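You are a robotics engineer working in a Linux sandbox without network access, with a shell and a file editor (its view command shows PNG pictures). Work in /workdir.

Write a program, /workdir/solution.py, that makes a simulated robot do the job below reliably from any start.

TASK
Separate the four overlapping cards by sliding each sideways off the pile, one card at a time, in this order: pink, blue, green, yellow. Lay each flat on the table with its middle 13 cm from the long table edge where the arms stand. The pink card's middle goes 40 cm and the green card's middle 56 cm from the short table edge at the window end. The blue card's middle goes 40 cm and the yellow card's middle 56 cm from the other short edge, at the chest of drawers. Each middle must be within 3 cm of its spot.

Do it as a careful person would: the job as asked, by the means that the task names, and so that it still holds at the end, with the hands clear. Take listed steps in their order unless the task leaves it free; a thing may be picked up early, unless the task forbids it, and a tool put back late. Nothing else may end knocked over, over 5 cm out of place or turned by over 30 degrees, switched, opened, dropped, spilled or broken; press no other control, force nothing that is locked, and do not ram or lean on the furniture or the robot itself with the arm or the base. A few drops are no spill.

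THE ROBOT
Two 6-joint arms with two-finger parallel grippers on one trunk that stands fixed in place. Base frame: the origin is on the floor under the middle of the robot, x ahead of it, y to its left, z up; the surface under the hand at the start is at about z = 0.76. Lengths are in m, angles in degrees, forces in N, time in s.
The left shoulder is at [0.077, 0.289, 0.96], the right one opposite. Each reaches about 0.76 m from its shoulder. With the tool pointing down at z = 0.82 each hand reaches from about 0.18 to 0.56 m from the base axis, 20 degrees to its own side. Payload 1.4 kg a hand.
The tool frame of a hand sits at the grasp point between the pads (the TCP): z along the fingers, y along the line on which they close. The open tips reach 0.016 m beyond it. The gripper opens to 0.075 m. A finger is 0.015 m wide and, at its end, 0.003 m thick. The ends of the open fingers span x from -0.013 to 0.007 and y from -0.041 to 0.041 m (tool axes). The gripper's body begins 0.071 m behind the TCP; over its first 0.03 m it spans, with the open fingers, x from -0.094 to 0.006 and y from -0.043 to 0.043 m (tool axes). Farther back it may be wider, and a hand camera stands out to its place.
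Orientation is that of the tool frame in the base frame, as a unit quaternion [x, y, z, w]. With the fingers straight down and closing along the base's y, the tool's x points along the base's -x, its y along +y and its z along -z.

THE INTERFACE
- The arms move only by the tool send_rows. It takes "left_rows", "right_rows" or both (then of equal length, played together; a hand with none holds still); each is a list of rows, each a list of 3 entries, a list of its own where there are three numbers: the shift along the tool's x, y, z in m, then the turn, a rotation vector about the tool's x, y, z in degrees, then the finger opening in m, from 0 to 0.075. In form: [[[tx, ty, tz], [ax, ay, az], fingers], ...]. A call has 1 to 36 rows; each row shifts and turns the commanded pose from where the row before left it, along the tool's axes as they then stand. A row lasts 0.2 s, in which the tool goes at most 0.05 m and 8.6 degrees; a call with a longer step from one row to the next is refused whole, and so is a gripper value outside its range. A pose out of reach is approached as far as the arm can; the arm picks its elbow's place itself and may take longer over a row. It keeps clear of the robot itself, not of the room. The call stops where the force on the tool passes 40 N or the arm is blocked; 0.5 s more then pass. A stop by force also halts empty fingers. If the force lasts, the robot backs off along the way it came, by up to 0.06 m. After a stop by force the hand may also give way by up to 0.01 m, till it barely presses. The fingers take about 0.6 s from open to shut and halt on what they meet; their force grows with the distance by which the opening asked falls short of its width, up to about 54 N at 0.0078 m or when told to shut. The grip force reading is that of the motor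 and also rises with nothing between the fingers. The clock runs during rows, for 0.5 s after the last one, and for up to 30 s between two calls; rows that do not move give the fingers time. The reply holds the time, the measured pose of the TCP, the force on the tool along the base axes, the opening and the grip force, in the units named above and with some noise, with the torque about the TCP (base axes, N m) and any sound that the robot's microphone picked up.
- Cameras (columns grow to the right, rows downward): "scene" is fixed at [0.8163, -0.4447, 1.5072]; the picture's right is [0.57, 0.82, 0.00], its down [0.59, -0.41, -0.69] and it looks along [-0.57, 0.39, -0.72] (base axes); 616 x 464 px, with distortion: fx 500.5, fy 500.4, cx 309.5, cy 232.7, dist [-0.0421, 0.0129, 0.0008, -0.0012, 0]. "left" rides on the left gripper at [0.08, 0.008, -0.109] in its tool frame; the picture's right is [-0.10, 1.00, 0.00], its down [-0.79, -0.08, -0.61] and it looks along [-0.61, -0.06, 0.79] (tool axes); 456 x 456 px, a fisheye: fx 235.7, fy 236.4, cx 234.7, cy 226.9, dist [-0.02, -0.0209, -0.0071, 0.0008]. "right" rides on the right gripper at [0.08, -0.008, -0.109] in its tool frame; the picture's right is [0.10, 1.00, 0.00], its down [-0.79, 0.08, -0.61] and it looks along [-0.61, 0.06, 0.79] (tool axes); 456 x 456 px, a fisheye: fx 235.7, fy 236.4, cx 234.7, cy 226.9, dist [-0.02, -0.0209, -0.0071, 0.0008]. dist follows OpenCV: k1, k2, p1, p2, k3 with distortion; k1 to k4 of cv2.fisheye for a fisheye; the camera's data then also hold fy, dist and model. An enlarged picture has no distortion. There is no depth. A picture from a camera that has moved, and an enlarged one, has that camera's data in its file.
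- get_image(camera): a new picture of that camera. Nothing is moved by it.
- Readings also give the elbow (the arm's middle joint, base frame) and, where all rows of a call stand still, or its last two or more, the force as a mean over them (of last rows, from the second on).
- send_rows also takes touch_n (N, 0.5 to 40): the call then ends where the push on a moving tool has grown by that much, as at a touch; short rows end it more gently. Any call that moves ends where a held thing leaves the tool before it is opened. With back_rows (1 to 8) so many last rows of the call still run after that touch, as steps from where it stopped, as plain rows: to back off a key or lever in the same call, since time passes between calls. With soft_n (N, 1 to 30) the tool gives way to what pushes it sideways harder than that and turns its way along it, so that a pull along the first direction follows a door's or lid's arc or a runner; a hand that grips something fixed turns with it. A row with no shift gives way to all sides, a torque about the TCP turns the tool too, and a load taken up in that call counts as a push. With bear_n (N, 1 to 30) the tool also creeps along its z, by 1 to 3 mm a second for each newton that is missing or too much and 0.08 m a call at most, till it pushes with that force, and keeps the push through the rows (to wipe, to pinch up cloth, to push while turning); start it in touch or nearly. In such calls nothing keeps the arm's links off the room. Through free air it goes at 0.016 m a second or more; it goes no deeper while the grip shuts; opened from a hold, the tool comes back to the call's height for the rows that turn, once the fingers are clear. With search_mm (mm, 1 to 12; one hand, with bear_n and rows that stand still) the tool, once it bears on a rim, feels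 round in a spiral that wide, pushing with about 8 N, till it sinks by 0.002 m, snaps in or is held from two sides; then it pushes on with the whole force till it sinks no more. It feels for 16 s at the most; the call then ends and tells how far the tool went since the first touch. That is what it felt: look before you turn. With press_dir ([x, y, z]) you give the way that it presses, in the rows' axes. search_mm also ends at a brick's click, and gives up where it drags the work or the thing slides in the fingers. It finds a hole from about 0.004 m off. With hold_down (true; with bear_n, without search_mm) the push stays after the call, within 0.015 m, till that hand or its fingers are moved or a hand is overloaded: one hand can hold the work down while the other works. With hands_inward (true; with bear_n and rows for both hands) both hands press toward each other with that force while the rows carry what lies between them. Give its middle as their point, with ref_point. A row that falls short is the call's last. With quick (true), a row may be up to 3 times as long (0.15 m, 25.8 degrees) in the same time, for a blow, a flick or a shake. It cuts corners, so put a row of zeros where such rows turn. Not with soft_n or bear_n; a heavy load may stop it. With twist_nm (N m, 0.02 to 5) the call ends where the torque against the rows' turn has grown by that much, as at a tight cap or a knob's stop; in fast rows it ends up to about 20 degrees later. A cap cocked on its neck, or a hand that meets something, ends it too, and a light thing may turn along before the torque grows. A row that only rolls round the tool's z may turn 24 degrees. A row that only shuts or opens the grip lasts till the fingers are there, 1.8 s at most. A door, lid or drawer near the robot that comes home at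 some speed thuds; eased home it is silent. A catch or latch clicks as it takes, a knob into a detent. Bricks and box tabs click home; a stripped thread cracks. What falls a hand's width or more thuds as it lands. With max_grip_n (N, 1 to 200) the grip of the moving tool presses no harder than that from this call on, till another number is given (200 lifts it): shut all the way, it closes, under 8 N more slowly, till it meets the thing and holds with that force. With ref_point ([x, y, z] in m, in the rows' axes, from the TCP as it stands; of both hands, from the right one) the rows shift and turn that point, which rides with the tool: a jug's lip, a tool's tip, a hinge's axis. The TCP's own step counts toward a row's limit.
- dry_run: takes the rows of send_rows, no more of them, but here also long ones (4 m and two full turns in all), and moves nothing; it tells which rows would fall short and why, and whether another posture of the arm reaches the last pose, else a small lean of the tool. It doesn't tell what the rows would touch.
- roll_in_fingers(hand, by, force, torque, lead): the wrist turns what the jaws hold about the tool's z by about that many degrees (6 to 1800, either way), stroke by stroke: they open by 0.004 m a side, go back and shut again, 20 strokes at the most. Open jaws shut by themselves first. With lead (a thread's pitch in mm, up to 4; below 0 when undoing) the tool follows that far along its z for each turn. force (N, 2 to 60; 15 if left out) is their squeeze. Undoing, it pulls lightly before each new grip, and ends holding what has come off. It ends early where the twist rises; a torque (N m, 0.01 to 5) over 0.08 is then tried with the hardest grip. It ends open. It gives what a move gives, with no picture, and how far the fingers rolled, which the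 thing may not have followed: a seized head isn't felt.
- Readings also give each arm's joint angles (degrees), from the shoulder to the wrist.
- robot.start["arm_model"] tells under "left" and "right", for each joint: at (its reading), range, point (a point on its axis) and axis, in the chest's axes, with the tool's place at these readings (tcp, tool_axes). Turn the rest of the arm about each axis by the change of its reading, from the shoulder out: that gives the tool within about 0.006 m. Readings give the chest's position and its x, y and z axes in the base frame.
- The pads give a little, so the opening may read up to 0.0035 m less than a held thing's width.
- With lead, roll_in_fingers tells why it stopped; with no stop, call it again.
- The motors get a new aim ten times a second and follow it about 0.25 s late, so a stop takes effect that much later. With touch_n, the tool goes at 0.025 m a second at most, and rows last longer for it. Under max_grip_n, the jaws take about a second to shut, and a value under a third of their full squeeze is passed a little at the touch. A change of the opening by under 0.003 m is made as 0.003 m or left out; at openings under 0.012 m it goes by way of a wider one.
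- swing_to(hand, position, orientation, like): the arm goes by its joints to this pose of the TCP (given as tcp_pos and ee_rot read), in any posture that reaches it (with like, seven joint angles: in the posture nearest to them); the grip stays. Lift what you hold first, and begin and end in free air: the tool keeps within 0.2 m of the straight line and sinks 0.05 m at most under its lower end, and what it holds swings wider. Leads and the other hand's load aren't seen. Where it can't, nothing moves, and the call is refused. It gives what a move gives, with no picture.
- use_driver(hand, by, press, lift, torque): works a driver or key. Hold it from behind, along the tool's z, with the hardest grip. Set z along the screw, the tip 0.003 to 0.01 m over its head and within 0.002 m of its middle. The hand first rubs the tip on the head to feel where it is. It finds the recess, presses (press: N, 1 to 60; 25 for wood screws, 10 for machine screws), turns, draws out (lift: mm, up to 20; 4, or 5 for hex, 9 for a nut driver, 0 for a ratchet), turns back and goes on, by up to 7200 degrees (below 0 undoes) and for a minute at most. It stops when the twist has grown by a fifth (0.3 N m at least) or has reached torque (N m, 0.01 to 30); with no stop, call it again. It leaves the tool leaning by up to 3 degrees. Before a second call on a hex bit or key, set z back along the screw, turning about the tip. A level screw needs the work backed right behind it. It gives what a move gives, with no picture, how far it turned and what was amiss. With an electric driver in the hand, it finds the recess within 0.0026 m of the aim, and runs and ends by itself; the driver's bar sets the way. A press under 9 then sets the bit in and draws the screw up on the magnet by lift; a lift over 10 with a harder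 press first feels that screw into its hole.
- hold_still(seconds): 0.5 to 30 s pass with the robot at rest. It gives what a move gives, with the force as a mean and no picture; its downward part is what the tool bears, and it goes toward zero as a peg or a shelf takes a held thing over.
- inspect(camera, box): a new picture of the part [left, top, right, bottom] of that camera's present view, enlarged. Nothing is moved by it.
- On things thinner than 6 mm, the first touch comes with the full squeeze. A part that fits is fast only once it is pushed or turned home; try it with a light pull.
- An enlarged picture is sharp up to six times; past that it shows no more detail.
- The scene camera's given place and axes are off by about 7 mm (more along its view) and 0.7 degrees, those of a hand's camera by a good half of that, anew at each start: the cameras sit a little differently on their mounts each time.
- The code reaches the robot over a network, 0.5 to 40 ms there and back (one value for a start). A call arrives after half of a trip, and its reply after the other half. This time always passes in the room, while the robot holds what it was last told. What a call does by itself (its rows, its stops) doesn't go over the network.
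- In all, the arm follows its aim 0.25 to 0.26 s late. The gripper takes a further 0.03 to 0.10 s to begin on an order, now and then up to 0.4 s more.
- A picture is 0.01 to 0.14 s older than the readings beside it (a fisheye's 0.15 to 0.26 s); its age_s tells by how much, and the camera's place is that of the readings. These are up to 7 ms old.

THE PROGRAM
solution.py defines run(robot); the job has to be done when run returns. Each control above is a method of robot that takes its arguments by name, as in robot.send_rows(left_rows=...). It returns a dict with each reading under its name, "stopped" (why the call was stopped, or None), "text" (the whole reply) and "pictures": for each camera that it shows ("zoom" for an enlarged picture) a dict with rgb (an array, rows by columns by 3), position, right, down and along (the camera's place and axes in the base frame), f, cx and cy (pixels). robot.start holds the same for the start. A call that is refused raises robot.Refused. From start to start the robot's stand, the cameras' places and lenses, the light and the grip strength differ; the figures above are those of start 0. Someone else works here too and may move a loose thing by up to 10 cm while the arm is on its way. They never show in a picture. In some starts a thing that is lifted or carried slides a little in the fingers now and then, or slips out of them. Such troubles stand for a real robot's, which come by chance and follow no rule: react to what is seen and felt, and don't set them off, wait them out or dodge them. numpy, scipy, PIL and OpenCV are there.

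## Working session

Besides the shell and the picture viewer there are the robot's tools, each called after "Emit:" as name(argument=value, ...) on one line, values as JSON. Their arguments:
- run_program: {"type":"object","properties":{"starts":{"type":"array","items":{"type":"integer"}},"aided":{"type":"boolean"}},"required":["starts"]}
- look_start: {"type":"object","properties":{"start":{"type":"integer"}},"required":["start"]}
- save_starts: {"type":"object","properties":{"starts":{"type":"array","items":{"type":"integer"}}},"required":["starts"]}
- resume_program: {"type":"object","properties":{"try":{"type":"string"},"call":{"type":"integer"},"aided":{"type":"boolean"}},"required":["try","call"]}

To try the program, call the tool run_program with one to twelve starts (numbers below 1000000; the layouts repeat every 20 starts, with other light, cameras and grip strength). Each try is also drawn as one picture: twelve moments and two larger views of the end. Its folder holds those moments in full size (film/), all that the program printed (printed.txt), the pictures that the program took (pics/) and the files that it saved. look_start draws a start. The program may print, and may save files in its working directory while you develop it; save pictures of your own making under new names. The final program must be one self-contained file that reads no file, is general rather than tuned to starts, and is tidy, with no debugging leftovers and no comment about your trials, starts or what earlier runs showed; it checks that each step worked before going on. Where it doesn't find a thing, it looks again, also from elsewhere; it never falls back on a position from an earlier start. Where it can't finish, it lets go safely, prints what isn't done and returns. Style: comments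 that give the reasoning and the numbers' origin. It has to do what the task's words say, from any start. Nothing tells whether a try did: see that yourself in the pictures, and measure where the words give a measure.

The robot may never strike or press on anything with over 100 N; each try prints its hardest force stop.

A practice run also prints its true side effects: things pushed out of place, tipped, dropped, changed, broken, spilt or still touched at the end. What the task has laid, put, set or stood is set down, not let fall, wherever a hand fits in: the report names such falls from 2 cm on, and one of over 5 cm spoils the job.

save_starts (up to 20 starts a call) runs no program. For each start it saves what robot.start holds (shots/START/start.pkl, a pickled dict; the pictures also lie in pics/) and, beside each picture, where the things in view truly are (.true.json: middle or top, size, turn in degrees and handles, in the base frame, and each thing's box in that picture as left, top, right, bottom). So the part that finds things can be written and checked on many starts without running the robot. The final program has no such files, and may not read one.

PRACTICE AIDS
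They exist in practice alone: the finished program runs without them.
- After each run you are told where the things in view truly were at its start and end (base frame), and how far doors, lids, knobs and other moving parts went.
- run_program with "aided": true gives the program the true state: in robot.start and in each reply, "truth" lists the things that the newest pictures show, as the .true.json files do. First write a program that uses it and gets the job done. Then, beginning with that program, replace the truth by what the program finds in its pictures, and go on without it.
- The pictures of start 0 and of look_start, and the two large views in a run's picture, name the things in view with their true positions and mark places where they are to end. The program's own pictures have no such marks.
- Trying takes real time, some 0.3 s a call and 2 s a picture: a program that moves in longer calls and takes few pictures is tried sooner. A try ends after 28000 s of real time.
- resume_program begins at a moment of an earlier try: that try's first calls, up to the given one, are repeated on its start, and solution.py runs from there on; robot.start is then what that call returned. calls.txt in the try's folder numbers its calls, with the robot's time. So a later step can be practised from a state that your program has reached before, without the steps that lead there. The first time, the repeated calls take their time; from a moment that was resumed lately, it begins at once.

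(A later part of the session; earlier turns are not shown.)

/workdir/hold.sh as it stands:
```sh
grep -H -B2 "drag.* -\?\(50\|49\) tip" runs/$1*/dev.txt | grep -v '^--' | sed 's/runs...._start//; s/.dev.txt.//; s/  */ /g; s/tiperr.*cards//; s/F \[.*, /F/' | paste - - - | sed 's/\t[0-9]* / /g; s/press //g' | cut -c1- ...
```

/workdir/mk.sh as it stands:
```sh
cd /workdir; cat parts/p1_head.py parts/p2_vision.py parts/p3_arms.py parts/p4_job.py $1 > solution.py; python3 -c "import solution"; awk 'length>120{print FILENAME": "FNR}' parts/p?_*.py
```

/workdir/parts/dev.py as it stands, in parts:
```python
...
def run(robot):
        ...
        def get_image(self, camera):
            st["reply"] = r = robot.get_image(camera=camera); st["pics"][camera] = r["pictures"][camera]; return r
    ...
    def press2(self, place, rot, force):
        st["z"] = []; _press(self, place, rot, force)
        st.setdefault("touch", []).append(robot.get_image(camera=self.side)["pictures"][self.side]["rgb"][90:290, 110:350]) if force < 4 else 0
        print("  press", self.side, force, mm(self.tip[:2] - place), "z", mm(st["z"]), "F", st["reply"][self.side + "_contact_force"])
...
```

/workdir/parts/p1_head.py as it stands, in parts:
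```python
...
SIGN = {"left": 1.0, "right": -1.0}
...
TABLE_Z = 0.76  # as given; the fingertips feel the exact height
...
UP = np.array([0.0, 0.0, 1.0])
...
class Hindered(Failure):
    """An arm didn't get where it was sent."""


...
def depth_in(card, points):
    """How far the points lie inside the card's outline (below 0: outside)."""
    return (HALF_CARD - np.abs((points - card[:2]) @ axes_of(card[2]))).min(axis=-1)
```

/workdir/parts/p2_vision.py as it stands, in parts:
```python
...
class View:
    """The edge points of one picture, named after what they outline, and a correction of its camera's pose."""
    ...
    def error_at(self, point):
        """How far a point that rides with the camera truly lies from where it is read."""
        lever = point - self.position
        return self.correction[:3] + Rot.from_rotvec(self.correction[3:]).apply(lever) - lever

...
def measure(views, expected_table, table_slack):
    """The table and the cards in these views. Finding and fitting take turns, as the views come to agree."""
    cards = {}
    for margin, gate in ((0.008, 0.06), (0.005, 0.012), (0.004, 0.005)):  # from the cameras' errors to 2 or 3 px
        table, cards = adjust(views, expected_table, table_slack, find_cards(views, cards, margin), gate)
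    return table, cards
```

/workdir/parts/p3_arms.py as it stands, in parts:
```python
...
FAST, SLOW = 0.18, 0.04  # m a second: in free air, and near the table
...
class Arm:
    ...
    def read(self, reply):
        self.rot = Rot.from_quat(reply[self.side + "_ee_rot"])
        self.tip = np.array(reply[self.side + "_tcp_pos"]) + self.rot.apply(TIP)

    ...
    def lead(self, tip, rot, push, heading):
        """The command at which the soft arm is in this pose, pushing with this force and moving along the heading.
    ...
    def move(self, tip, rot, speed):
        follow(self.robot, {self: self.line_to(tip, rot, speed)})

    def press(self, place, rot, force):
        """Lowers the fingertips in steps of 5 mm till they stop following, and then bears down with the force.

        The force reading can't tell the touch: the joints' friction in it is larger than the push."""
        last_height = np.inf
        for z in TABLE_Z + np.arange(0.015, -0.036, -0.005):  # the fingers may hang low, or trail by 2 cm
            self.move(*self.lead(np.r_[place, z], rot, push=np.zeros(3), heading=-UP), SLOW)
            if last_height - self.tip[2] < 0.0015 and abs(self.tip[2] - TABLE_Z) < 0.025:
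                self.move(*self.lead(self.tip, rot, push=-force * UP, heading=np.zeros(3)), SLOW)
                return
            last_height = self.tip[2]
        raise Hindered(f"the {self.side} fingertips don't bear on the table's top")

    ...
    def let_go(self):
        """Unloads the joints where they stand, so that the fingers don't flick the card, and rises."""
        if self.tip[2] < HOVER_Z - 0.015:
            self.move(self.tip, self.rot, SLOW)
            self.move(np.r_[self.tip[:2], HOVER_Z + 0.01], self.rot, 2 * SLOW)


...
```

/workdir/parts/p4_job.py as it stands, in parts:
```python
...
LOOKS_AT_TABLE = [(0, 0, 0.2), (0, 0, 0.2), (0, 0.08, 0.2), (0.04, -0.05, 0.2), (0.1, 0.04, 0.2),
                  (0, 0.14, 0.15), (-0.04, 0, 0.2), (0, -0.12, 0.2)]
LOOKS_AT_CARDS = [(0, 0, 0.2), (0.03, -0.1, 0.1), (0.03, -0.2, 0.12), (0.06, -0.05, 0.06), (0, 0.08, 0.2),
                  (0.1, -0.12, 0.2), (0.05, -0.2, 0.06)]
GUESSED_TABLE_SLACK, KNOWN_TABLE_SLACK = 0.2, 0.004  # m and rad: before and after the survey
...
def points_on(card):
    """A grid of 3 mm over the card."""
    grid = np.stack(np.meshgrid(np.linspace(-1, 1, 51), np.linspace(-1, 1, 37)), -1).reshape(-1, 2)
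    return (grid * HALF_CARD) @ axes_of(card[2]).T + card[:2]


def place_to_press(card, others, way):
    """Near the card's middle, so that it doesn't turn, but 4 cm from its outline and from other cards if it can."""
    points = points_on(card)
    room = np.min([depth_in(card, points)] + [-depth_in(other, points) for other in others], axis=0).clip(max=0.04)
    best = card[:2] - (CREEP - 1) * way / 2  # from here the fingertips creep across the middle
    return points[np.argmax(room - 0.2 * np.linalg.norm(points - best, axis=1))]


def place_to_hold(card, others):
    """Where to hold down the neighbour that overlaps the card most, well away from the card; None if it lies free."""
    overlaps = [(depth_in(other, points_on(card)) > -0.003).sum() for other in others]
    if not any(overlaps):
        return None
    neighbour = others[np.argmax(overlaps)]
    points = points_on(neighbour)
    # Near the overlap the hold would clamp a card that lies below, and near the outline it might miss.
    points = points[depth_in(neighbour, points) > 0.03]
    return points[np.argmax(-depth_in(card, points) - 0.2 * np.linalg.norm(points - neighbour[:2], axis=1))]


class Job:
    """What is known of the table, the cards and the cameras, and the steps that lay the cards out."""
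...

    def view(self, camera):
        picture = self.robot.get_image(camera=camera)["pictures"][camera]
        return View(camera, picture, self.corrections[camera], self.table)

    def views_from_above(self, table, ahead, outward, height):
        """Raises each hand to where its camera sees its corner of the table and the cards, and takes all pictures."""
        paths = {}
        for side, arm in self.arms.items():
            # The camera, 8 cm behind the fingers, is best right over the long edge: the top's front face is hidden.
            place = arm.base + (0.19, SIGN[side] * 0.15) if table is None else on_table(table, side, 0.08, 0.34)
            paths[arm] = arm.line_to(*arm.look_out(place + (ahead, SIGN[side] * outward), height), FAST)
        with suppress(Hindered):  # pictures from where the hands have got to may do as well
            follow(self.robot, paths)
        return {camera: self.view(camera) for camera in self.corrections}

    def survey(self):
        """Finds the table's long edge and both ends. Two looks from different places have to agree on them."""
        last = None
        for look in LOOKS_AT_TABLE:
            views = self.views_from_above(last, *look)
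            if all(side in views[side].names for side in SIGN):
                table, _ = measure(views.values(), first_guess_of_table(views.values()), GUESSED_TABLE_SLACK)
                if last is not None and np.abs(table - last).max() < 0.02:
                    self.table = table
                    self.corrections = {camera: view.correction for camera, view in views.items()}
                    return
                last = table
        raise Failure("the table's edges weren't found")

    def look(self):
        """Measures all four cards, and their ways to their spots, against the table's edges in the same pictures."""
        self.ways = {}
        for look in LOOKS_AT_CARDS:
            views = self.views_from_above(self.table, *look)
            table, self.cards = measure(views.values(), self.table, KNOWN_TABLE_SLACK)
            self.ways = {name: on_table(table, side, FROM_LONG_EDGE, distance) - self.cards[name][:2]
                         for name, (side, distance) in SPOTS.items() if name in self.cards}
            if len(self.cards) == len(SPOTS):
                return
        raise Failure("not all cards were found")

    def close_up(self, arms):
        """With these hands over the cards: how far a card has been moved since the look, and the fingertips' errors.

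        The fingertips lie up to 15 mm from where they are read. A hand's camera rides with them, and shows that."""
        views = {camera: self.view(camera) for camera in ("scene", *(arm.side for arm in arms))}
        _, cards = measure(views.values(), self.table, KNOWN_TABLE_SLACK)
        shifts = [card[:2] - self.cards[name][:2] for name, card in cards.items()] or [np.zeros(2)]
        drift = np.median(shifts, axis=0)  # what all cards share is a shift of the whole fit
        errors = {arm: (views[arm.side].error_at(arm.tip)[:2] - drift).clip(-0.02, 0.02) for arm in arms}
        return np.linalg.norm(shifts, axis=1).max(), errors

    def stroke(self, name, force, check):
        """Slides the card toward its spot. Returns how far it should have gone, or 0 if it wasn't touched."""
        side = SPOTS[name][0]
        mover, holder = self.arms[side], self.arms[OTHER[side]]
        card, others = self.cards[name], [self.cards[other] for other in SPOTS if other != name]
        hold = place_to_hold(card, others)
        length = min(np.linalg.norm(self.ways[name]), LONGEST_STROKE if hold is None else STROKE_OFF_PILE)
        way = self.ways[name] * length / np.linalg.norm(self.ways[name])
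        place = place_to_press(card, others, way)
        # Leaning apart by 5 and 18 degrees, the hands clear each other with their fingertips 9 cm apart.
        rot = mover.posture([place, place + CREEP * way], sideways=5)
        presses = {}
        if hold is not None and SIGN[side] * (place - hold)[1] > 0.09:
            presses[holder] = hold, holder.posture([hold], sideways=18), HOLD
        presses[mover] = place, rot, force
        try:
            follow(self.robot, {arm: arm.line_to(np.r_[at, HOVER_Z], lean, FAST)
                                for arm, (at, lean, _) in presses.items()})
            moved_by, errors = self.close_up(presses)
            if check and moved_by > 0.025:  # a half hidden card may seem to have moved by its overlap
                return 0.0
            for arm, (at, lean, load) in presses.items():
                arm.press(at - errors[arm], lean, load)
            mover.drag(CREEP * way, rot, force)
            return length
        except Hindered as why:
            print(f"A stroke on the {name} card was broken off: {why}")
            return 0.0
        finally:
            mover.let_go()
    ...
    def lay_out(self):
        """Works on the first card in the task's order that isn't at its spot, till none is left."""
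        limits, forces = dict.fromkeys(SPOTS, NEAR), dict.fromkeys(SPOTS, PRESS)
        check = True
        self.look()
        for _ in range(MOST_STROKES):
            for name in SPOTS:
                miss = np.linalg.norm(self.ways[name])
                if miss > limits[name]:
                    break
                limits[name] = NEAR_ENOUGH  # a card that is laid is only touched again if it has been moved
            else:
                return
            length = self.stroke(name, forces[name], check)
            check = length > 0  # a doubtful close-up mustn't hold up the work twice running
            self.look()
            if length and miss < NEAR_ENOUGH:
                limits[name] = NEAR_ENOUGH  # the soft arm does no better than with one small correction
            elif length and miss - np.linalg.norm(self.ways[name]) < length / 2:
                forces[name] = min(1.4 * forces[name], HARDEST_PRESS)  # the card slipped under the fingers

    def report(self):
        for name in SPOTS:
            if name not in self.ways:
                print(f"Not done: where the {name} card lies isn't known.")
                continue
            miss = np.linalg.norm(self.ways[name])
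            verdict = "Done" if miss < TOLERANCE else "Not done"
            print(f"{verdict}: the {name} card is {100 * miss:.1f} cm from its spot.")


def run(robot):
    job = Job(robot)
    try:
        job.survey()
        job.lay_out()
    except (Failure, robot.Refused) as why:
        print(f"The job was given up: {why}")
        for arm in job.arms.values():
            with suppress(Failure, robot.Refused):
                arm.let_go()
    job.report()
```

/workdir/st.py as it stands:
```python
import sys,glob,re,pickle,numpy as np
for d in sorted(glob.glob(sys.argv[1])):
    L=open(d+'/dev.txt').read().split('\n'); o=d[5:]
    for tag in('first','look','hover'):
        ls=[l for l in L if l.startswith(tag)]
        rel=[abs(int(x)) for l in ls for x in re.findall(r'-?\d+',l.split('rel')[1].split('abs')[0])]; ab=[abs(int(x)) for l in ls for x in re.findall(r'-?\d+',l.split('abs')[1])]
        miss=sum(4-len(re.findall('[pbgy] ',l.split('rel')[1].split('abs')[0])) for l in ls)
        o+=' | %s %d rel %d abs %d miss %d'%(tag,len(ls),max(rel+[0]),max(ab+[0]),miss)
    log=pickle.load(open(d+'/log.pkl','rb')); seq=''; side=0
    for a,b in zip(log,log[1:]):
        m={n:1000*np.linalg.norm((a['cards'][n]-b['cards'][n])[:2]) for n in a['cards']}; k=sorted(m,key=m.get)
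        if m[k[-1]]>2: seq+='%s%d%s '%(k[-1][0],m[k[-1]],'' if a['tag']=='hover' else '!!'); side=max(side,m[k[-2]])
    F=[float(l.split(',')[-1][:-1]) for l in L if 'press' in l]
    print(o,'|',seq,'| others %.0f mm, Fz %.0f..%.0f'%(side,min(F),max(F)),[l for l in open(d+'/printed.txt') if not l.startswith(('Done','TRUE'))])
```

```bash
cd /workdir && python3 - <<'E'
def rep(a,b):
    global s
    assert s.count(a)==1,a
    s=s.replace(a,b)
s=open('parts/p3_arms.py').read()
rep('''        last_height = np.inf
''','''        self.move(*self.lead(np.r_[place, TABLE_Z + 0.032], rot, push=np.zeros(3), heading=-UP), SLOW)
        place = 2 * place - self.tip[:2]  # still in free air, make up for what the arm misses by
        last_height = np.inf
''')
open('parts/p3_arms.py','w').write(s)
s=open('parts/p4_job.py').read()
rep('''    def views_from_above(self, table, ahead, outward, height):
        """Raises each hand to where its camera sees its corner of the table and the cards, and takes all pictures."""
''','''    def raise_hands(self, table, ahead, outward, height):
        """Raises each hand to where its camera sees the cards and its corner of the table, if that is known."""
''')
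rep('''        return {camera: self.view(camera) for camera in self.corrections}
''','')
rep('''    def view(self, camera):
        picture = self.robot.get_image(camera=camera)["pictures"][camera]
        return View(camera, picture, self.corrections[camera], self.table)
''','''    def take_views(self, sides):
        """New views from the scene camera and from these hands' cameras."""
        pictures = {camera: self.robot.get_image(camera=camera)["pictures"][camera] for camera in ("scene", *sides)}
        return {camera: View(camera, pictures[camera], self.corrections[camera], self.table) for camera in pictures}
''')
rep('''            views = self.views_from_above(last, *look)
''','''            self.raise_hands(last, *look)
            views = self.take_views(SIGN)
''')
rep('''            views = self.views_from_above(self.table, *look)
            table, self.cards = measure(views.values(), self.table, KNOWN_TABLE_SLACK)
''','''            self.raise_hands(self.table, *look)
            table, self.cards = measure(self.take_views(SIGN).values(), self.table, KNOWN_TABLE_SLACK)
''')
i,j=s.index('    def close_up('),s.index('    def stroke(')
s=s[:i]+'''    def close_up(self, name, arms):
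        """With these hands over the cards, checks that those in hand still lie there; returns the fingertips' errors.

        The fingertips lie up to 15 mm from where they are read. A hand's camera rides with them, and shows that."""
        views = self.take_views([arm.side for arm in arms])
        _, cards = measure(views.values(), self.table, KNOWN_TABLE_SLACK)
        shifts = {seen: card[:2] - self.cards[seen][:2] for seen, card in cards.items()}
        for seen, shift in shifts.items():
            # Up to 3 cm the fingertips still land on their card.
            if overlap(self.cards[seen], self.cards[name]) and np.linalg.norm(shift) > 0.03:
                raise Hindered(f"the {seen} card has been moved")
        drift = np.median(list(shifts.values()), axis=0) if shifts else 0  # what all share is a shift of the fit
        return {arm: (views[arm.side].error_at(arm.tip)[:2] - drift).clip(-0.02, 0.02) for arm in arms}

'''+s[j:]
rep("def stroke(self, name, force, check):","def stroke(self, name, force):")
rep("or 0 if it wasn't touched.","or 0 if that was broken off.")
rep('''            moved_by, errors = self.close_up(presses)
            if check and moved_by > 0.025:  # a half hidden card may seem to have moved by its overlap
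                return 0.0
''','''            errors = self.close_up(name, presses)
''')
rep("        check = True\n","")
rep("forces[name], check)","forces[name])")
rep("            check = length > 0  # a doubtful close-up mustn't hold up the work twice running\n","")
rep('''def place_to_press(''','''def overlap(card, other):
    """The share of the card that lies on or under the other one, or within the 3 mm that both are measured to."""
    return np.mean(depth_in(other, points_on(card)) > -0.003)


def place_to_press(''')
rep("[(depth_in(other, points_on(card)) > -0.003).sum() for other in others]","[overlap(card, other) for other in others]")
i=s.index('def run(')
s=s[:i]+'''def run(robot):
    job = Job(robot)
    try:
        job.survey()
        job.lay_out()
    except (Failure, robot.Refused) as why:
        print(f"The job was given up: {why}")
    job.clear_hands()
    job.report()
'''
rep('''    def report(self):
''','''    def clear_hands(self):
        for arm in self.arms.values():
            with suppress(Hindered, self.robot.Refused):
                arm.let_go()
        with suppress(self.robot.Refused):
            self.raise_hands(self.table, *LOOKS_AT_CARDS[0])

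    def report(self):
''')
open('parts/p4_job.py','w').write(s)
s=open('parts/p1_head.py').read()
rep('"""An arm didn\'t get where it was sent."""','"""A step couldn\'t be taken as planned."""')
open('parts/p1_head.py','w').write(s)
s=open('parts/dev.py').read()
i=s.index('        st.setdefault("touch"'); j=s.index('\n',i)+1
s=s[:i]+s[j:]
open('parts/dev.py','w').write(s)
# a test of the other viewpoints: each look begins with the next one in the list
open('parts/dev2.py','w').write(s+'''
_look = Job.look
def look2(self):
    _look(self); LOOKS_AT_CARDS.append(LOOKS_AT_CARDS.pop(0))
Job.look = look2
_follow = follow
def follow(robot, paths):
    try: _follow(robot, paths)
    except Hindered as why:
        print("HINDERED", why); raise
_survey = Job.survey
def survey2(self):
    _survey(self)
    for look in LOOKS_AT_TABLE[2:]:
        self.raise_hands(self.table, *look); t, self.table = self.table, None; v = self.take_views(SIGN); self.table = t
        print(look, [s in v[s].names for s in SIGN], end="")
    print()
Job.survey = survey2
''')
E
sh mk.sh parts/dev2.py
```

```text
(no output)
```

Emit:
run_program(starts=[13,10], aided=true)

```text
start 13: the program ran to its end; ended at 295 s after 189 calls; force stops 0; side effects: none; picture: runs/015_start13/film.png
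truly, at the start (base frame, m): blank card middle [0.49, 0.18, 0.76], turned -90.0 degrees; front table strip top [0.495, 0.05, 0.76], turned -90.0 degrees; blank card middle [0.49, -0.075, 0.761], turned -90.0 degrees; blank card middle [0.51, 0.095, 0.761], turned -90.0 degrees; blank card middle [0.51, 0.01, 0.761], turned -90.0 degrees
truly, at the end (base frame, m): blank card middle [0.492, 0.422, 0.76], turned -88.0 degrees; front table strip top [0.495, 0.05, 0.76], turned -90.0 degrees; blank card middle [0.495, -0.326, 0.76], turned -92.0 degrees; blank card middle [0.49, 0.264, 0.76], turned -89.0 degrees; blank card middle [0.501, -0.177, 0.76], turned -93.0 degrees; label strip middle [0.642, -0.387, 0.76], its own corners [[0.645, -0.35, 0.761], [0.63, -0.422, 0.761], [0.639, -0.424, 0.761], [0.654, -0.352, 0.761]], 100% lying open; label strip middle [0.674, -0.402, 0.761], its own corners [[0.665, -0.368, 0.762], [0.674, -0.437, 0.762], [0.683, -0.436, 0.762], [0.674, -0.367, 0.762]], 100% lying open; label strip middle [0.702, -0.391, 0.761], its own corners [[0.703, -0.356, 0.762], [0.692, -0.425, 0.763], [0.701, -0.426, 0.763], [0.712, -0.357, 0.762]], 100% lying open; blending brush middle [0.778, -0.194, 0.772], turned -1.0 degrees; blending brush middle [0.776, -0.223, 0.772], turned 1.0 degrees; blending brush middle [0.775, -0.129, 0.772], turned 9.0 degrees; blending brush middle [0.779, -0.253, 0.772], turned 5.0 degrees; blending brush middle [0.772, -0.279, 0.772], turned 4.0 degrees; label strip middle [0.73, -0.413, 0.76], its own corners [[0.717, -0.378, 0.761], [0.735, -0.45, 0.761], [0.743, -0.448, 0.761], [0.725, -0.376, 0.761]], 100% lying open; blending brush middle [0.787, -0.16, 0.772], turned -5.0 degrees; blending brush middle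 [0.816, 0.326, 0.772], turned -11.0 degrees
truly, parts that move: fourth lower clip tongue turns from 0 (shut) to 28 (open) degrees: -0 at the start, -0 to -0 on the way, -0 at the end; fifth lower clip tongue turns from 0 (shut) to 28 (open) degrees: -0 at the start, -0 to -0 on the way, -0 at the end; sixth lower clip tongue turns from 0 (shut) to 28 (open) degrees: -0 at the start, -0 to -0 on the way, -0 at the end; loose clip tongue turns from 0 (shut) to 28 (open) degrees: -0 at the start, -0 to -0 on the way, -0 at the end; loose clip tongue turns from 0 (shut) to 28 (open) degrees: -0 at the start, -0 to -0 on the way, -0 at the end; loose clip tongue turns from 0 (shut) to 28 (open) degrees: -0 at the start, -0 to -0 on the way, -0 at the end; loose clip tongue turns from 0 (shut) to 28 (open) degrees: -0 at the start, -0 to -0 on the way, -0 at the end; loose clip tongue turns from 0 (shut) to 28 (open) degrees: -0 at the start, -0 to -0 on the way, -0 at the end
(0, 0.08, 0.2) [True, True](0.04, -0.05, 0.2) [True, True](0.1, 0.04, 0.2) [True, True](0, 0.14, 0.15) [True, True](-0.04, 0, 0.2) [True, True](0, -0.12, 0.2) [True, True]
Done: the pink card is 0.4 cm from its spot.
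Done: the blue card is 0.4 cm from its spot.
Done: the green card is 0.6 cm from its spot.
Done: the yellow card is 0.8 cm from its spot.
TRUE ERR p -3 -8|b 0 4|g -5 -6|y 6 -7

start 10: the program ran to its end; ended at 273 s after 179 calls; force stops 0; side effects: none; picture: runs/015_start10/film.png
truly, at the start (base frame, m): blank card middle [0.34, 0.13, 0.76], turned -90.0 degrees; front table strip top [0.345, 0.0, 0.76], turned -90.0 degrees; blank card middle [0.34, -0.125, 0.761], turned -90.0 degrees; blank card middle [0.36, 0.045, 0.761], turned -90.0 degrees; blank card middle [0.36, -0.04, 0.761], turned -90.0 degrees; blending brush middle [0.625, -0.179, 0.772], turned 9.0 degrees; blending brush middle [0.637, -0.21, 0.772], turned -5.0 degrees; blending brush middle [0.628, -0.244, 0.772], turned -1.0 degrees; blending brush middle [0.626, -0.273, 0.772], turned 1.0 degrees; blending brush middle [0.672, -0.055, 0.781], turned -1.0 degrees; blending brush middle [0.629, -0.303, 0.772], turned 5.0 degrees; sixth lower clip tongue middle [0.704, -0.057, 0.776], turned to -0.0 degrees (shut 0.0, open 28.0); blending brush middle [0.679, -0.02, 0.781], turned 2.0 degrees; blending brush middle [0.622, -0.329, 0.772], turned 4.0 degrees; label strip middle [0.492, -0.437, 0.76], its own corners [[0.495, -0.4, 0.761], [0.48, -0.472, 0.761], [0.489, -0.474, 0.761], [0.504, -0.402, 0.761]], 100% lying open; label strip middle [0.524, -0.452, 0.761], its own corners [[0.515, -0.418, 0.762], [0.524, -0.487, 0.762], [0.533, -0.486, 0.762], [0.524, -0.417, 0.762]], 100% lying open
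truly, at the end (base frame, m): blank card middle [0.345, 0.384, 0.76], turned -91.0 degrees; front table strip top [0.345, 0.0, 0.76], turned -90.0 degrees; blank card middle [0.352, -0.383, 0.76], turned -93.0 degrees; blank card middle [0.345, 0.224, 0.76], turned -87.0 degrees; blank card middle [0.346, -0.222, 0.76], turned -92.0 degrees; label strip middle [0.492, -0.437, 0.76], its own corners [[0.495, -0.4, 0.761], [0.48, -0.472, 0.761], [0.489, -0.474, 0.761], [0.504, -0.402, 0.761]], 100% lying open; label strip middle [0.524, -0.452, 0.761], its own corners [[0.515, -0.418, 0.762], [0.524, -0.487, 0.762], [0.533, -0.486, 0.762], [0.524, -0.417, 0.762]], 100% lying open; label strip middle [0.552, -0.441, 0.761], its own corners [[0.553, -0.406, 0.762], [0.542, -0.475, 0.763], [0.551, -0.476, 0.763], [0.562, -0.407, 0.762]], 100% lying open; label strip middle [0.58, -0.463, 0.76], its own corners [[0.566, -0.428, 0.761], [0.585, -0.501, 0.761], [0.593, -0.498, 0.761], [0.575, -0.426, 0.761]], 100% lying open; label strip middle [0.612, -0.456, 0.761], its own corners [[0.591, -0.425, 0.761], [0.625, -0.492, 0.761], [0.633, -0.487, 0.761], [0.599, -0.421, 0.761]], 100% lying open; blending brush middle [0.622, -0.329, 0.772], turned 4.0 degrees; blending brush middle [0.629, -0.303, 0.772], turned 5.0 degrees; blending brush middle [0.626, -0.273, 0.772], turned 1.0 degrees; adhesive clip middle [0.557, -0.568, 0.765], turned -78.0 degrees; blank card middle [0.6, 0.515, 0.76], turned -86.0 degrees; blending brush middle [0.628, -0.244, 0.772], turned -1.0 degrees
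truly, parts that move: sixth lower clip tongue turns from 0 (shut) to 28 (open) degrees: -0 at the start, -0 to -0 on the way, -0 at the end; loose clip tongue turns from 0 (shut) to 28 (open) degrees: -0 at the start, -0 to -0 on the way, -0 at the end; loose clip tongue turns from 0 (shut) to 28 (open) degrees: -0 at the start, -0 to -0 on the way, -0 at the end; loose clip tongue turns from 0 (shut) to 28 (open) degrees: -0 at the start, -0 to -0 on the way, -0 at the end; next key slides from 0 (shut) to 3 (open) mm: -0 at the start, -0 to -0 on the way, -0 at the end; loose clip tongue turns from 0 (shut) to 28 (open) degrees: -0 at the start, -0 to -0 on the way, -0 at the end; loose clip tongue turns from 0 (shut) to 28 (open) degrees: -0 at the start, -0 to -0 on the way, -0 at the end
(0, 0.08, 0.2) [True, True](0.04, -0.05, 0.2) [True, True](0.1, 0.04, 0.2) [True, True](0, 0.14, 0.15) [True, True](-0.04, 0, 0.2) [True, True](0, -0.12, 0.2) [True, True]
Done: the pink card is 0.5 cm from its spot.
Done: the blue card is 0.9 cm from its spot.
Done: the green card is 0.5 cm from its spot.
Done: the yellow card is 0.5 cm from its spot.
TRUE ERR p 0 4|b 7 -3|g 0 4|y 1 -2
```

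```bash
cd /workdir && python3 st.py 'runs/014*' | cut -c1-230; grep -h "^look" runs/014*/dev.txt | sed 's/abs.*//; s/look.*rel//' | paste - - -; sh hold.sh 014
```

```text
grep: runs/014*/dev.txt: No such file or directory
grep: runs/014*/dev.txt: No such file or directory
```

```bash
cd /workdir && sh mk.sh && wc solution.py && cat parts/p1_head.py parts/p2_vision.py
```

```text
  656  4754 36257 solution.py
"""Separate four overlapping cards by sliding them, one at a time, to measured spots on the table.

A card is dragged under the shut fingertips of the hand on its side, in a few strokes. While it still
overlaps a neighbour, the other hand holds that neighbour down. Before and after every stroke the table's
edges and the cards are measured in the pictures, so slips and moved cards are put right.
Lengths are in m, forces in N, places in the base frame. A card's pose is (x, y, angle of its long side).
"""
from contextlib import suppress

import cv2
import numpy as np
from scipy.ndimage import map_coordinates
from scipy.optimize import approx_fprime
from scipy.spatial.transform import Rotation as Rot

# ---------------------------------------------------------------- the job

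# In the task's order: the card, its end of the table and its distance from that end. The window is at the
# robot's left (+y), the chest of drawers at its right; each card is moved by the hand at its own end.
SPOTS = {"pink": ("left", 0.40), "blue": ("right", 0.40), "green": ("left", 0.56), "yellow": ("right", 0.56)}
FROM_LONG_EDGE = 0.13
TOLERANCE = 0.03

SIGN = {"left": 1.0, "right": -1.0}
OTHER = {"left": "right", "right": "left"}
TABLE_Z = 0.76  # as given; the fingertips feel the exact height
HALF_CARD = np.array([0.148, 0.105]) / 2  # the cards are A6
UP = np.array([0.0, 0.0, 1.0])


class Failure(Exception):
    """The job can't be carried on."""


class Hindered(Failure):
    """A step couldn't be taken as planned."""


def axes_of(angle):
    """The columns are the x and y axes of something that is turned by this angle on the table."""
    return np.array([[np.cos(angle), -np.sin(angle)], [np.sin(angle), np.cos(angle)]])


def depth_in(card, points):
    """How far the points lie inside the card's outline (below 0: outside)."""
    return (HALF_CARD - np.abs((points - card[:2]) @ axes_of(card[2]))).min(axis=-1)


# ---------------------------------------------------------------- seeing

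# Light, shade and colour cast multiply both sides of an edge alike, so the step in log colour across it
# tells what meets there. These are the steps from the white table to each card, as measured in the
# pictures: (red - green, blue - green, brightness).
CARD_STEPS = {"pink": (0.10, 0.02, -0.11), "blue": (-0.09, 0.06, -0.11),
              "green": (-0.165, -0.21, -0.31), "yellow": (0.065, -0.39, -0.24)}
TO_TINTS = np.array([[1, -1, 0], [0, -1, 1], [1 / 3, 1 / 3, 1 / 3]]).T

# How far a camera may be from its given place (3 x m) and axes (3 x rad), from the interface's figures.
SCENE_SLACK = np.r_[[0.008] * 3, [np.radians(0.7)] * 3]
HAND_SLACK = np.r_[[0.008] * 3, [np.radians(3.0)] * 3]


def edge_points(rgb):
    """Edge points, their directions from dark to bright, the tints of both sides, and whether they are sharp."""
    image = cv2.GaussianBlur(np.log(rgb.astype(np.float32) + 10), (0, 0), 1.1)
    dy, dx = np.gradient(image, axis=(0, 1))
    xx, yy, xy = (dx * dx).sum(2), (dy * dy).sum(2), (dx * dy).sum(2)
    slope = np.sqrt(xx + yy)
    angle = 0.5 * np.arctan2(cv2.GaussianBlur(2 * xy, (0, 0), 2), cv2.GaussianBlur(xx - yy, (0, 0), 2))
    rows, columns = np.nonzero(slope > 0.018)  # a third of the faintest card's slope
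    pixels = np.c_[columns, rows].astype(float)
    across = np.c_[np.cos(angle[rows, columns]), np.sin(angle[rows, columns])]

    def sample(plane, offset):
        return map_coordinates(plane, (pixels + offset * across).T[::-1], order=1, mode="nearest")

    before, here, after = (sample(slope, offset) for offset in (-1, 0, 1))
    ridge = (here > before) & (here >= after)
    peak = 0.5 * (before - after)[ridge] / (before + after - 2 * here)[ridge]
    pixels, across = pixels[ridge] + peak[:, None] * across[ridge], across[ridge]
    # 3.5 px is outside the blur of an edge. Tints are relative to the table, the largest bright thing in view.
    tints = image @ TO_TINTS
    tints -= np.median(tints[tints[..., 2] >= np.percentile(tints[..., 2], 75)], axis=0)
    one, near_one, near_two, two = (np.stack([sample(tints[..., i], offset) for i in range(3)], 1)
                                    for offset in (-3.5, -1.5, 1.5, 3.5))
    # A thing's outline makes 0.6 to 0.8 of its step in the middle 3 px, a shadow's soft border about 0.5.
    share = ((near_two - near_one) * (two - one)).sum(1) / (((two - one) ** 2).sum(1) + 1e-9)
    sharp = (share > 0.57) & (share < 0.9)
    flip = one[:, 2:] > two[:, 2:]
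    return pixels, np.where(flip, -across, across), np.where(flip, two, one), np.where(flip, one, two), sharp


def name_edges(dark, bright):
    """For each edge point, the card that meets the bare table there, else ""."""
    step = dark - bright
    names, costs = [""], [np.full(len(step), 9.0)]  # no card fits within 3 sigma
    for name, own in CARD_STEPS.items():
        # Where two cards meet, the edge may belong to either: such points are recognised, and left out.
        for beside in [(0, 0, 0)] + [other for other in CARD_STEPS.values() if other != own]:
            wanted = np.subtract(own, beside)
            spread = np.array([0.015, 0.02, 0.04]) + 0.06 * np.linalg.norm(wanted)
            # A camera's contrast and saturation scale the step; sun and shade tint the table a little.
            gain = ((step / spread) @ (wanted / spread) / np.sum((wanted / spread) ** 2)).clip(0.75, 1.5)
            cost = (((step - gain[:, None] * wanted) / spread) ** 2).sum(1)
            cost += np.minimum((((bright[:, :2] - beside[:2]) / 0.05) ** 2).sum(1), 3)
            names.append("" if any(beside) else name)
            costs.append(np.where(bright[:, 2] > -0.8, cost, np.inf))  # darker than the table in shade
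    return np.array(names)[np.argmin(costs, axis=0)]


def rays_of(picture, pixels):
    """The directions in which these pixels look, by the camera's given axes."""
    lens = np.array([[picture["f"], 0, picture["cx"]], [0, picture["fy"], picture["cy"]], [0, 0, 1]])
    undistort = cv2.fisheye.undistortPoints if picture["model"] == "fisheye" else cv2.undistortPoints
    flat = undistort(pixels.reshape(-1, 1, 2), lens, np.array(picture["dist"], float)).reshape(-1, 2)
    return np.c_[flat, np.ones(len(flat))] @ np.array([picture["right"], picture["down"], picture["along"]])


def longest_line(points, normals, usable, facing):
    """The straight edge with the most usable points whose bright side faces that angle, give or take 12 degrees.

    Returns its points (a mask), its normal and its offset along that."""
    best = (0, np.array([1.0, 0.0]), np.inf)
    for angle in facing + np.radians(np.arange(-12, 12.1, 0.5)):
        normal = axes_of(angle)[:, 0]
        offsets = np.sort(points[usable & (normals @ normal > 0.97)] @ normal)
        counts = np.searchsorted(offsets, offsets + 0.008) - np.arange(len(offsets))
        if len(offsets) and counts.max() > best[0]:
            best = (counts.max(), normal, np.median(offsets[counts.argmax():][:counts.max()]))
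    _, normal, offset = best
    return usable & (normals @ normal > 0.97) & (np.abs(points @ normal - offset) < 0.005), normal, offset


def off_table_edge(table, name, points):
    """How far the points lie from that edge. A table is (angle, offset of the long, the left and the right edge)."""
    axis, offset = {"long": (0, table[1]), "left": (1, table[2]), "right": (1, table[3])}[name]
    return points @ axes_of(table[0])[:, axis] - offset


class View:
    """The edge points of one picture, named after what they outline, and a correction of its camera's pose."""

    def __init__(self, camera, picture, correction, table):
        self.slack = SCENE_SLACK if camera == "scene" else HAND_SLACK
        self.position = np.array(picture["position"])
        self.correction = self.expected = correction
        pixels, across, dark, bright, sharp = edge_points(picture["rgb"])
        along = across @ [[0, 1], [-1, 0]]
        self.rays = np.stack([rays_of(picture, pixels + offset) for offset in (0, along, across)])
        self.names = name_edges(dark, bright).astype(object)
        points, normals, _ = self.on_table(correction)
        # Only what lies before the robot and not far beyond its reach; the fisheye's rim is at 63 degrees.
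        sight = self.rays[0] / np.linalg.norm(self.rays[0], axis=1, keepdims=True)
        usable = (sight @ picture["along"] > np.cos(np.radians(61))) & (sight[:, 2] < -0.3)
        usable &= (points[:, 0] > 0.12) & (points[:, 0] < 0.8)
        self.names[~(usable & sharp)] = ""
        # Beyond the table's rim it is clearly darker, and within it white.
        rim = (np.linalg.norm(dark - bright, axis=1) > 0.15) & (bright[:, 2] > -0.6) & (bright[:, 1] > -0.09)
        if table is not None:
            # 6 cm allow for the camera's error. The cards lie in the near part of the top, other things behind.
            inward, *from_ends = (off_table_edge(table, name, points) for name in ("long", *SIGN))
            rim &= np.abs([inward, *from_ends]).min(0) < 0.06
            self.names[(inward < -0.03) | (inward > 0.36)] = ""
        self.name_table_edges(camera, points, normals, usable & rim)
        self.rays, self.names = self.rays[:, self.names != ""], self.names[self.names != ""]

    def error_at(self, point):
        """How far a point that rides with the camera truly lies from where it is read."""
        lever = point - self.position
        return self.correction[:3] + Rot.from_rotvec(self.correction[3:]).apply(lever) - lever

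    def on_table(self, correction):
        """The edge points on the table's plane, their normals (dark to bright) and the length of a pixel there."""
        eye = self.position + correction[:3]
        rays = self.rays @ Rot.from_rotvec(correction[3:]).as_matrix().T
        points, along, across = eye[:2] + rays[..., :2] * (TABLE_Z - eye[2]) / np.minimum(rays[..., 2:], -1e-3)
        normals = (along - points) @ [[0, 1], [-1, 0]]
        normals /= np.linalg.norm(normals, axis=1, keepdims=True) + 1e-12
        pixel = ((across - points) * normals).sum(1)
        return points, normals * np.sign(pixel)[:, None], np.abs(pixel)

    def name_table_edges(self, camera, points, normals, rim):
        """Names the points of the long edge "long", and those of a hand's own short edge after that hand."""
        long_edge, normal, offset = longest_line(points, normals, rim, 0.0)
        if long_edge.sum() < 80:
            return
        inward = points @ normal - offset
        self.names[long_edge] = "long"
        if camera == "scene":
            return
        # Shadows and furniture have straight edges too: the short edge is the one at which the long edge ends
        # (the corner itself may be lost at the picture's rim or against a table leg).
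        rim = rim & (inward > 0.005) & (inward < 0.45)
        for _ in range(5):
            short_edge, normal, offset = longest_line(points, normals, rim, -SIGN[camera] * np.pi / 2)
            before_it = points[long_edge] @ normal - offset
            ends_there = (before_it < -0.02).sum() < 6 <= (np.abs(before_it) < 0.2).sum()
            if ends_there and (inward[short_edge] < 0.2).sum() >= 20:
                self.names[short_edge] = camera
                return
            rim = rim & ~short_edge


def off_outline(card, points, normals):
    """How far each edge point lies outside the card's side that faces its way, and whether any side does."""
    local, facing = (points - card[:2]) @ axes_of(card[2]), normals @ axes_of(card[2])
    side = np.where(np.abs(facing) >= np.abs(facing[:, ::-1]), np.sign(facing), 0)
    return (local * side).sum(1) - np.abs(side) @ HALF_CARD, (facing * side).sum(1) > 0.94


def find_card(points, normals, lengths, margin):
    """The pose of the card that explains most of these points of its outline, or None if too little of it shows."""
    if len(points) < 30:
        return None
    best, best_score = None, 0
    for seed in np.linspace(0, len(points) - 1, 60).astype(int):
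        # The seed lies on a short or a long side, anywhere along it; its like-facing neighbours give the angle.
        alike = (normals @ normals[seed] > 0.94) & (np.linalg.norm(points - points[seed], axis=1) < 0.05)
        angle = np.arctan2(*normals[alike].sum(0)[::-1])
        for axis in (0, 1):
            axes = axes_of(angle - axis * np.pi / 2)
            middles = np.zeros((50, 2))
            middles[:, axis] = -HALF_CARD[axis]
            middles[:, 1 - axis] = np.linspace(-1, 1, 50) * HALF_CARD[1 - axis]
            local = (points - points[seed]) @ axes - middles[:, None]
            depth = (HALF_CARD - np.abs(local)).min(2)
            on_side = (np.abs(np.abs(local) - HALF_CARD) < margin) & (normals @ axes * np.sign(local) > 0.94)
            on_side &= (depth > -margin)[..., None]
            scores = on_side.any(2).sum(1)
            i = scores.argmax()
            seen = np.sort(lengths @ np.hstack([on_side[i] & (local[i] > 0), on_side[i] & (local[i] < 0)]))
            if scores[i] > best_score and seen[-2] > 0.03 and seen.sum() > 0.11:  # one straight edge is no card
                best, best_score = np.r_[points[seed] + axes @ middles[i], angle - axis * np.pi / 2], scores[i]
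    return best


def first_guess_of_table(views):
    """A table square to the robot, with its edges where the views show them."""
    points, _, _, names = gather(views)
    return np.r_[0, np.median(points[names == "long", 0]), [np.median(points[names == side, 1]) for side in SIGN]]


def gather(views):
    """The edge points of all views on the table, with their normals, pixel lengths and names."""
    return [np.concatenate(part) for part in zip(*((*view.on_table(view.correction), view.names) for view in views))]


def adjust(views, table, table_slack, cards, gate):
    """Fits the cameras, the table and the cards together to all edge points within the gate of an outline.

    The cameras' given poses alone would be centimetres off on the table. Tied together by what they all see,
    by the table's right angles and by the cards' size, they measure to a few millimetres."""
    groups = []
    for view in views:
        points, normals, _ = view.on_table(view.correction)
        group = {name: (view.names == name) & (np.abs(off_table_edge(table, name, points)) < gate + 3 * table_slack)
                 for name in ("long", *SIGN)}
        for name, card in cards.items():
            off, faces = off_outline(card, points, normals)
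            group[name] = (view.names == name) & faces & (np.abs(off) < gate) & (depth_in(card, points) > -gate)
        groups.append({name: np.flatnonzero(mask) for name, mask in group.items()})

    def unpack(values):
        poses, corrections = np.split(values[4:], [3 * len(cards)])
        return values[:4], dict(zip(cards, poses.reshape(-1, 3))), corrections.reshape(-1, 6)

    def misfit(values):
        """How many pixels each edge point lies off its outline."""
        new_table, new_cards, corrections = unpack(values)
        parts = []
        for view, group, correction in zip(views, groups, corrections):
            points, normals, pixel = view.on_table(correction)
            parts += [(off_outline(new_cards[name], points[own], normals[own])[0] if name in cards
                       else off_table_edge(new_table, name, points[own])) / pixel[own] for name, own in group.items()]
        return np.concatenate(parts)

    # Gauss-Newton steps. What the pictures leave open stays near what was expected, within its slack.
    expected = np.concatenate([table, *cards.values(), *(view.expected for view in views)])
    slack = np.concatenate([[table_slack] * 4, [0.1] * 3 * len(cards), *(view.slack for view in views)])
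    values = np.concatenate([table, *cards.values(), *(view.correction for view in views)])
    for scatter in (16, 8, 4, 2, 1, 1):  # px: points much farther off than this are strays, and hardly count
        off, rates = misfit(values), approx_fprime(values, misfit, 1e-6).reshape(-1, len(values))
        weighted = rates.T / (1 + (off / scatter) ** 2)
        values -= np.linalg.solve(weighted @ rates + np.diag(slack ** -2),
                                  weighted @ off + (values - expected) / slack ** 2)
    table, cards, corrections = unpack(values)
    for view, correction in zip(views, corrections):
        view.correction = correction
    return table, cards


def find_cards(views, rough_cards, margin):
    """The cards that show in the views."""
    points, normals, lengths, names = gather(views)
    # In glare a pale card looks like the bare table: an edge that faces into another card is no outline.
    for name, card in rough_cards.items():
        names[(names != name) & (depth_in(card, points + margin * normals) > 0)] = ""
    cards = {name: find_card(*(part[names == name] for part in (points, normals, lengths)), margin) for name in SPOTS}
    return {name: card for name, card in cards.items() if card is not None}


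def measure(views, expected_table, table_slack):
    """The table and the cards in these views. Finding and fitting take turns, as the views come to agree."""
    cards = {}
    for margin, gate in ((0.008, 0.06), (0.005, 0.012), (0.004, 0.005)):  # from the cameras' errors to 2 or 3 px
        table, cards = adjust(views, expected_table, table_slack, find_cards(views, cards, margin), gate)
    return table, cards
```

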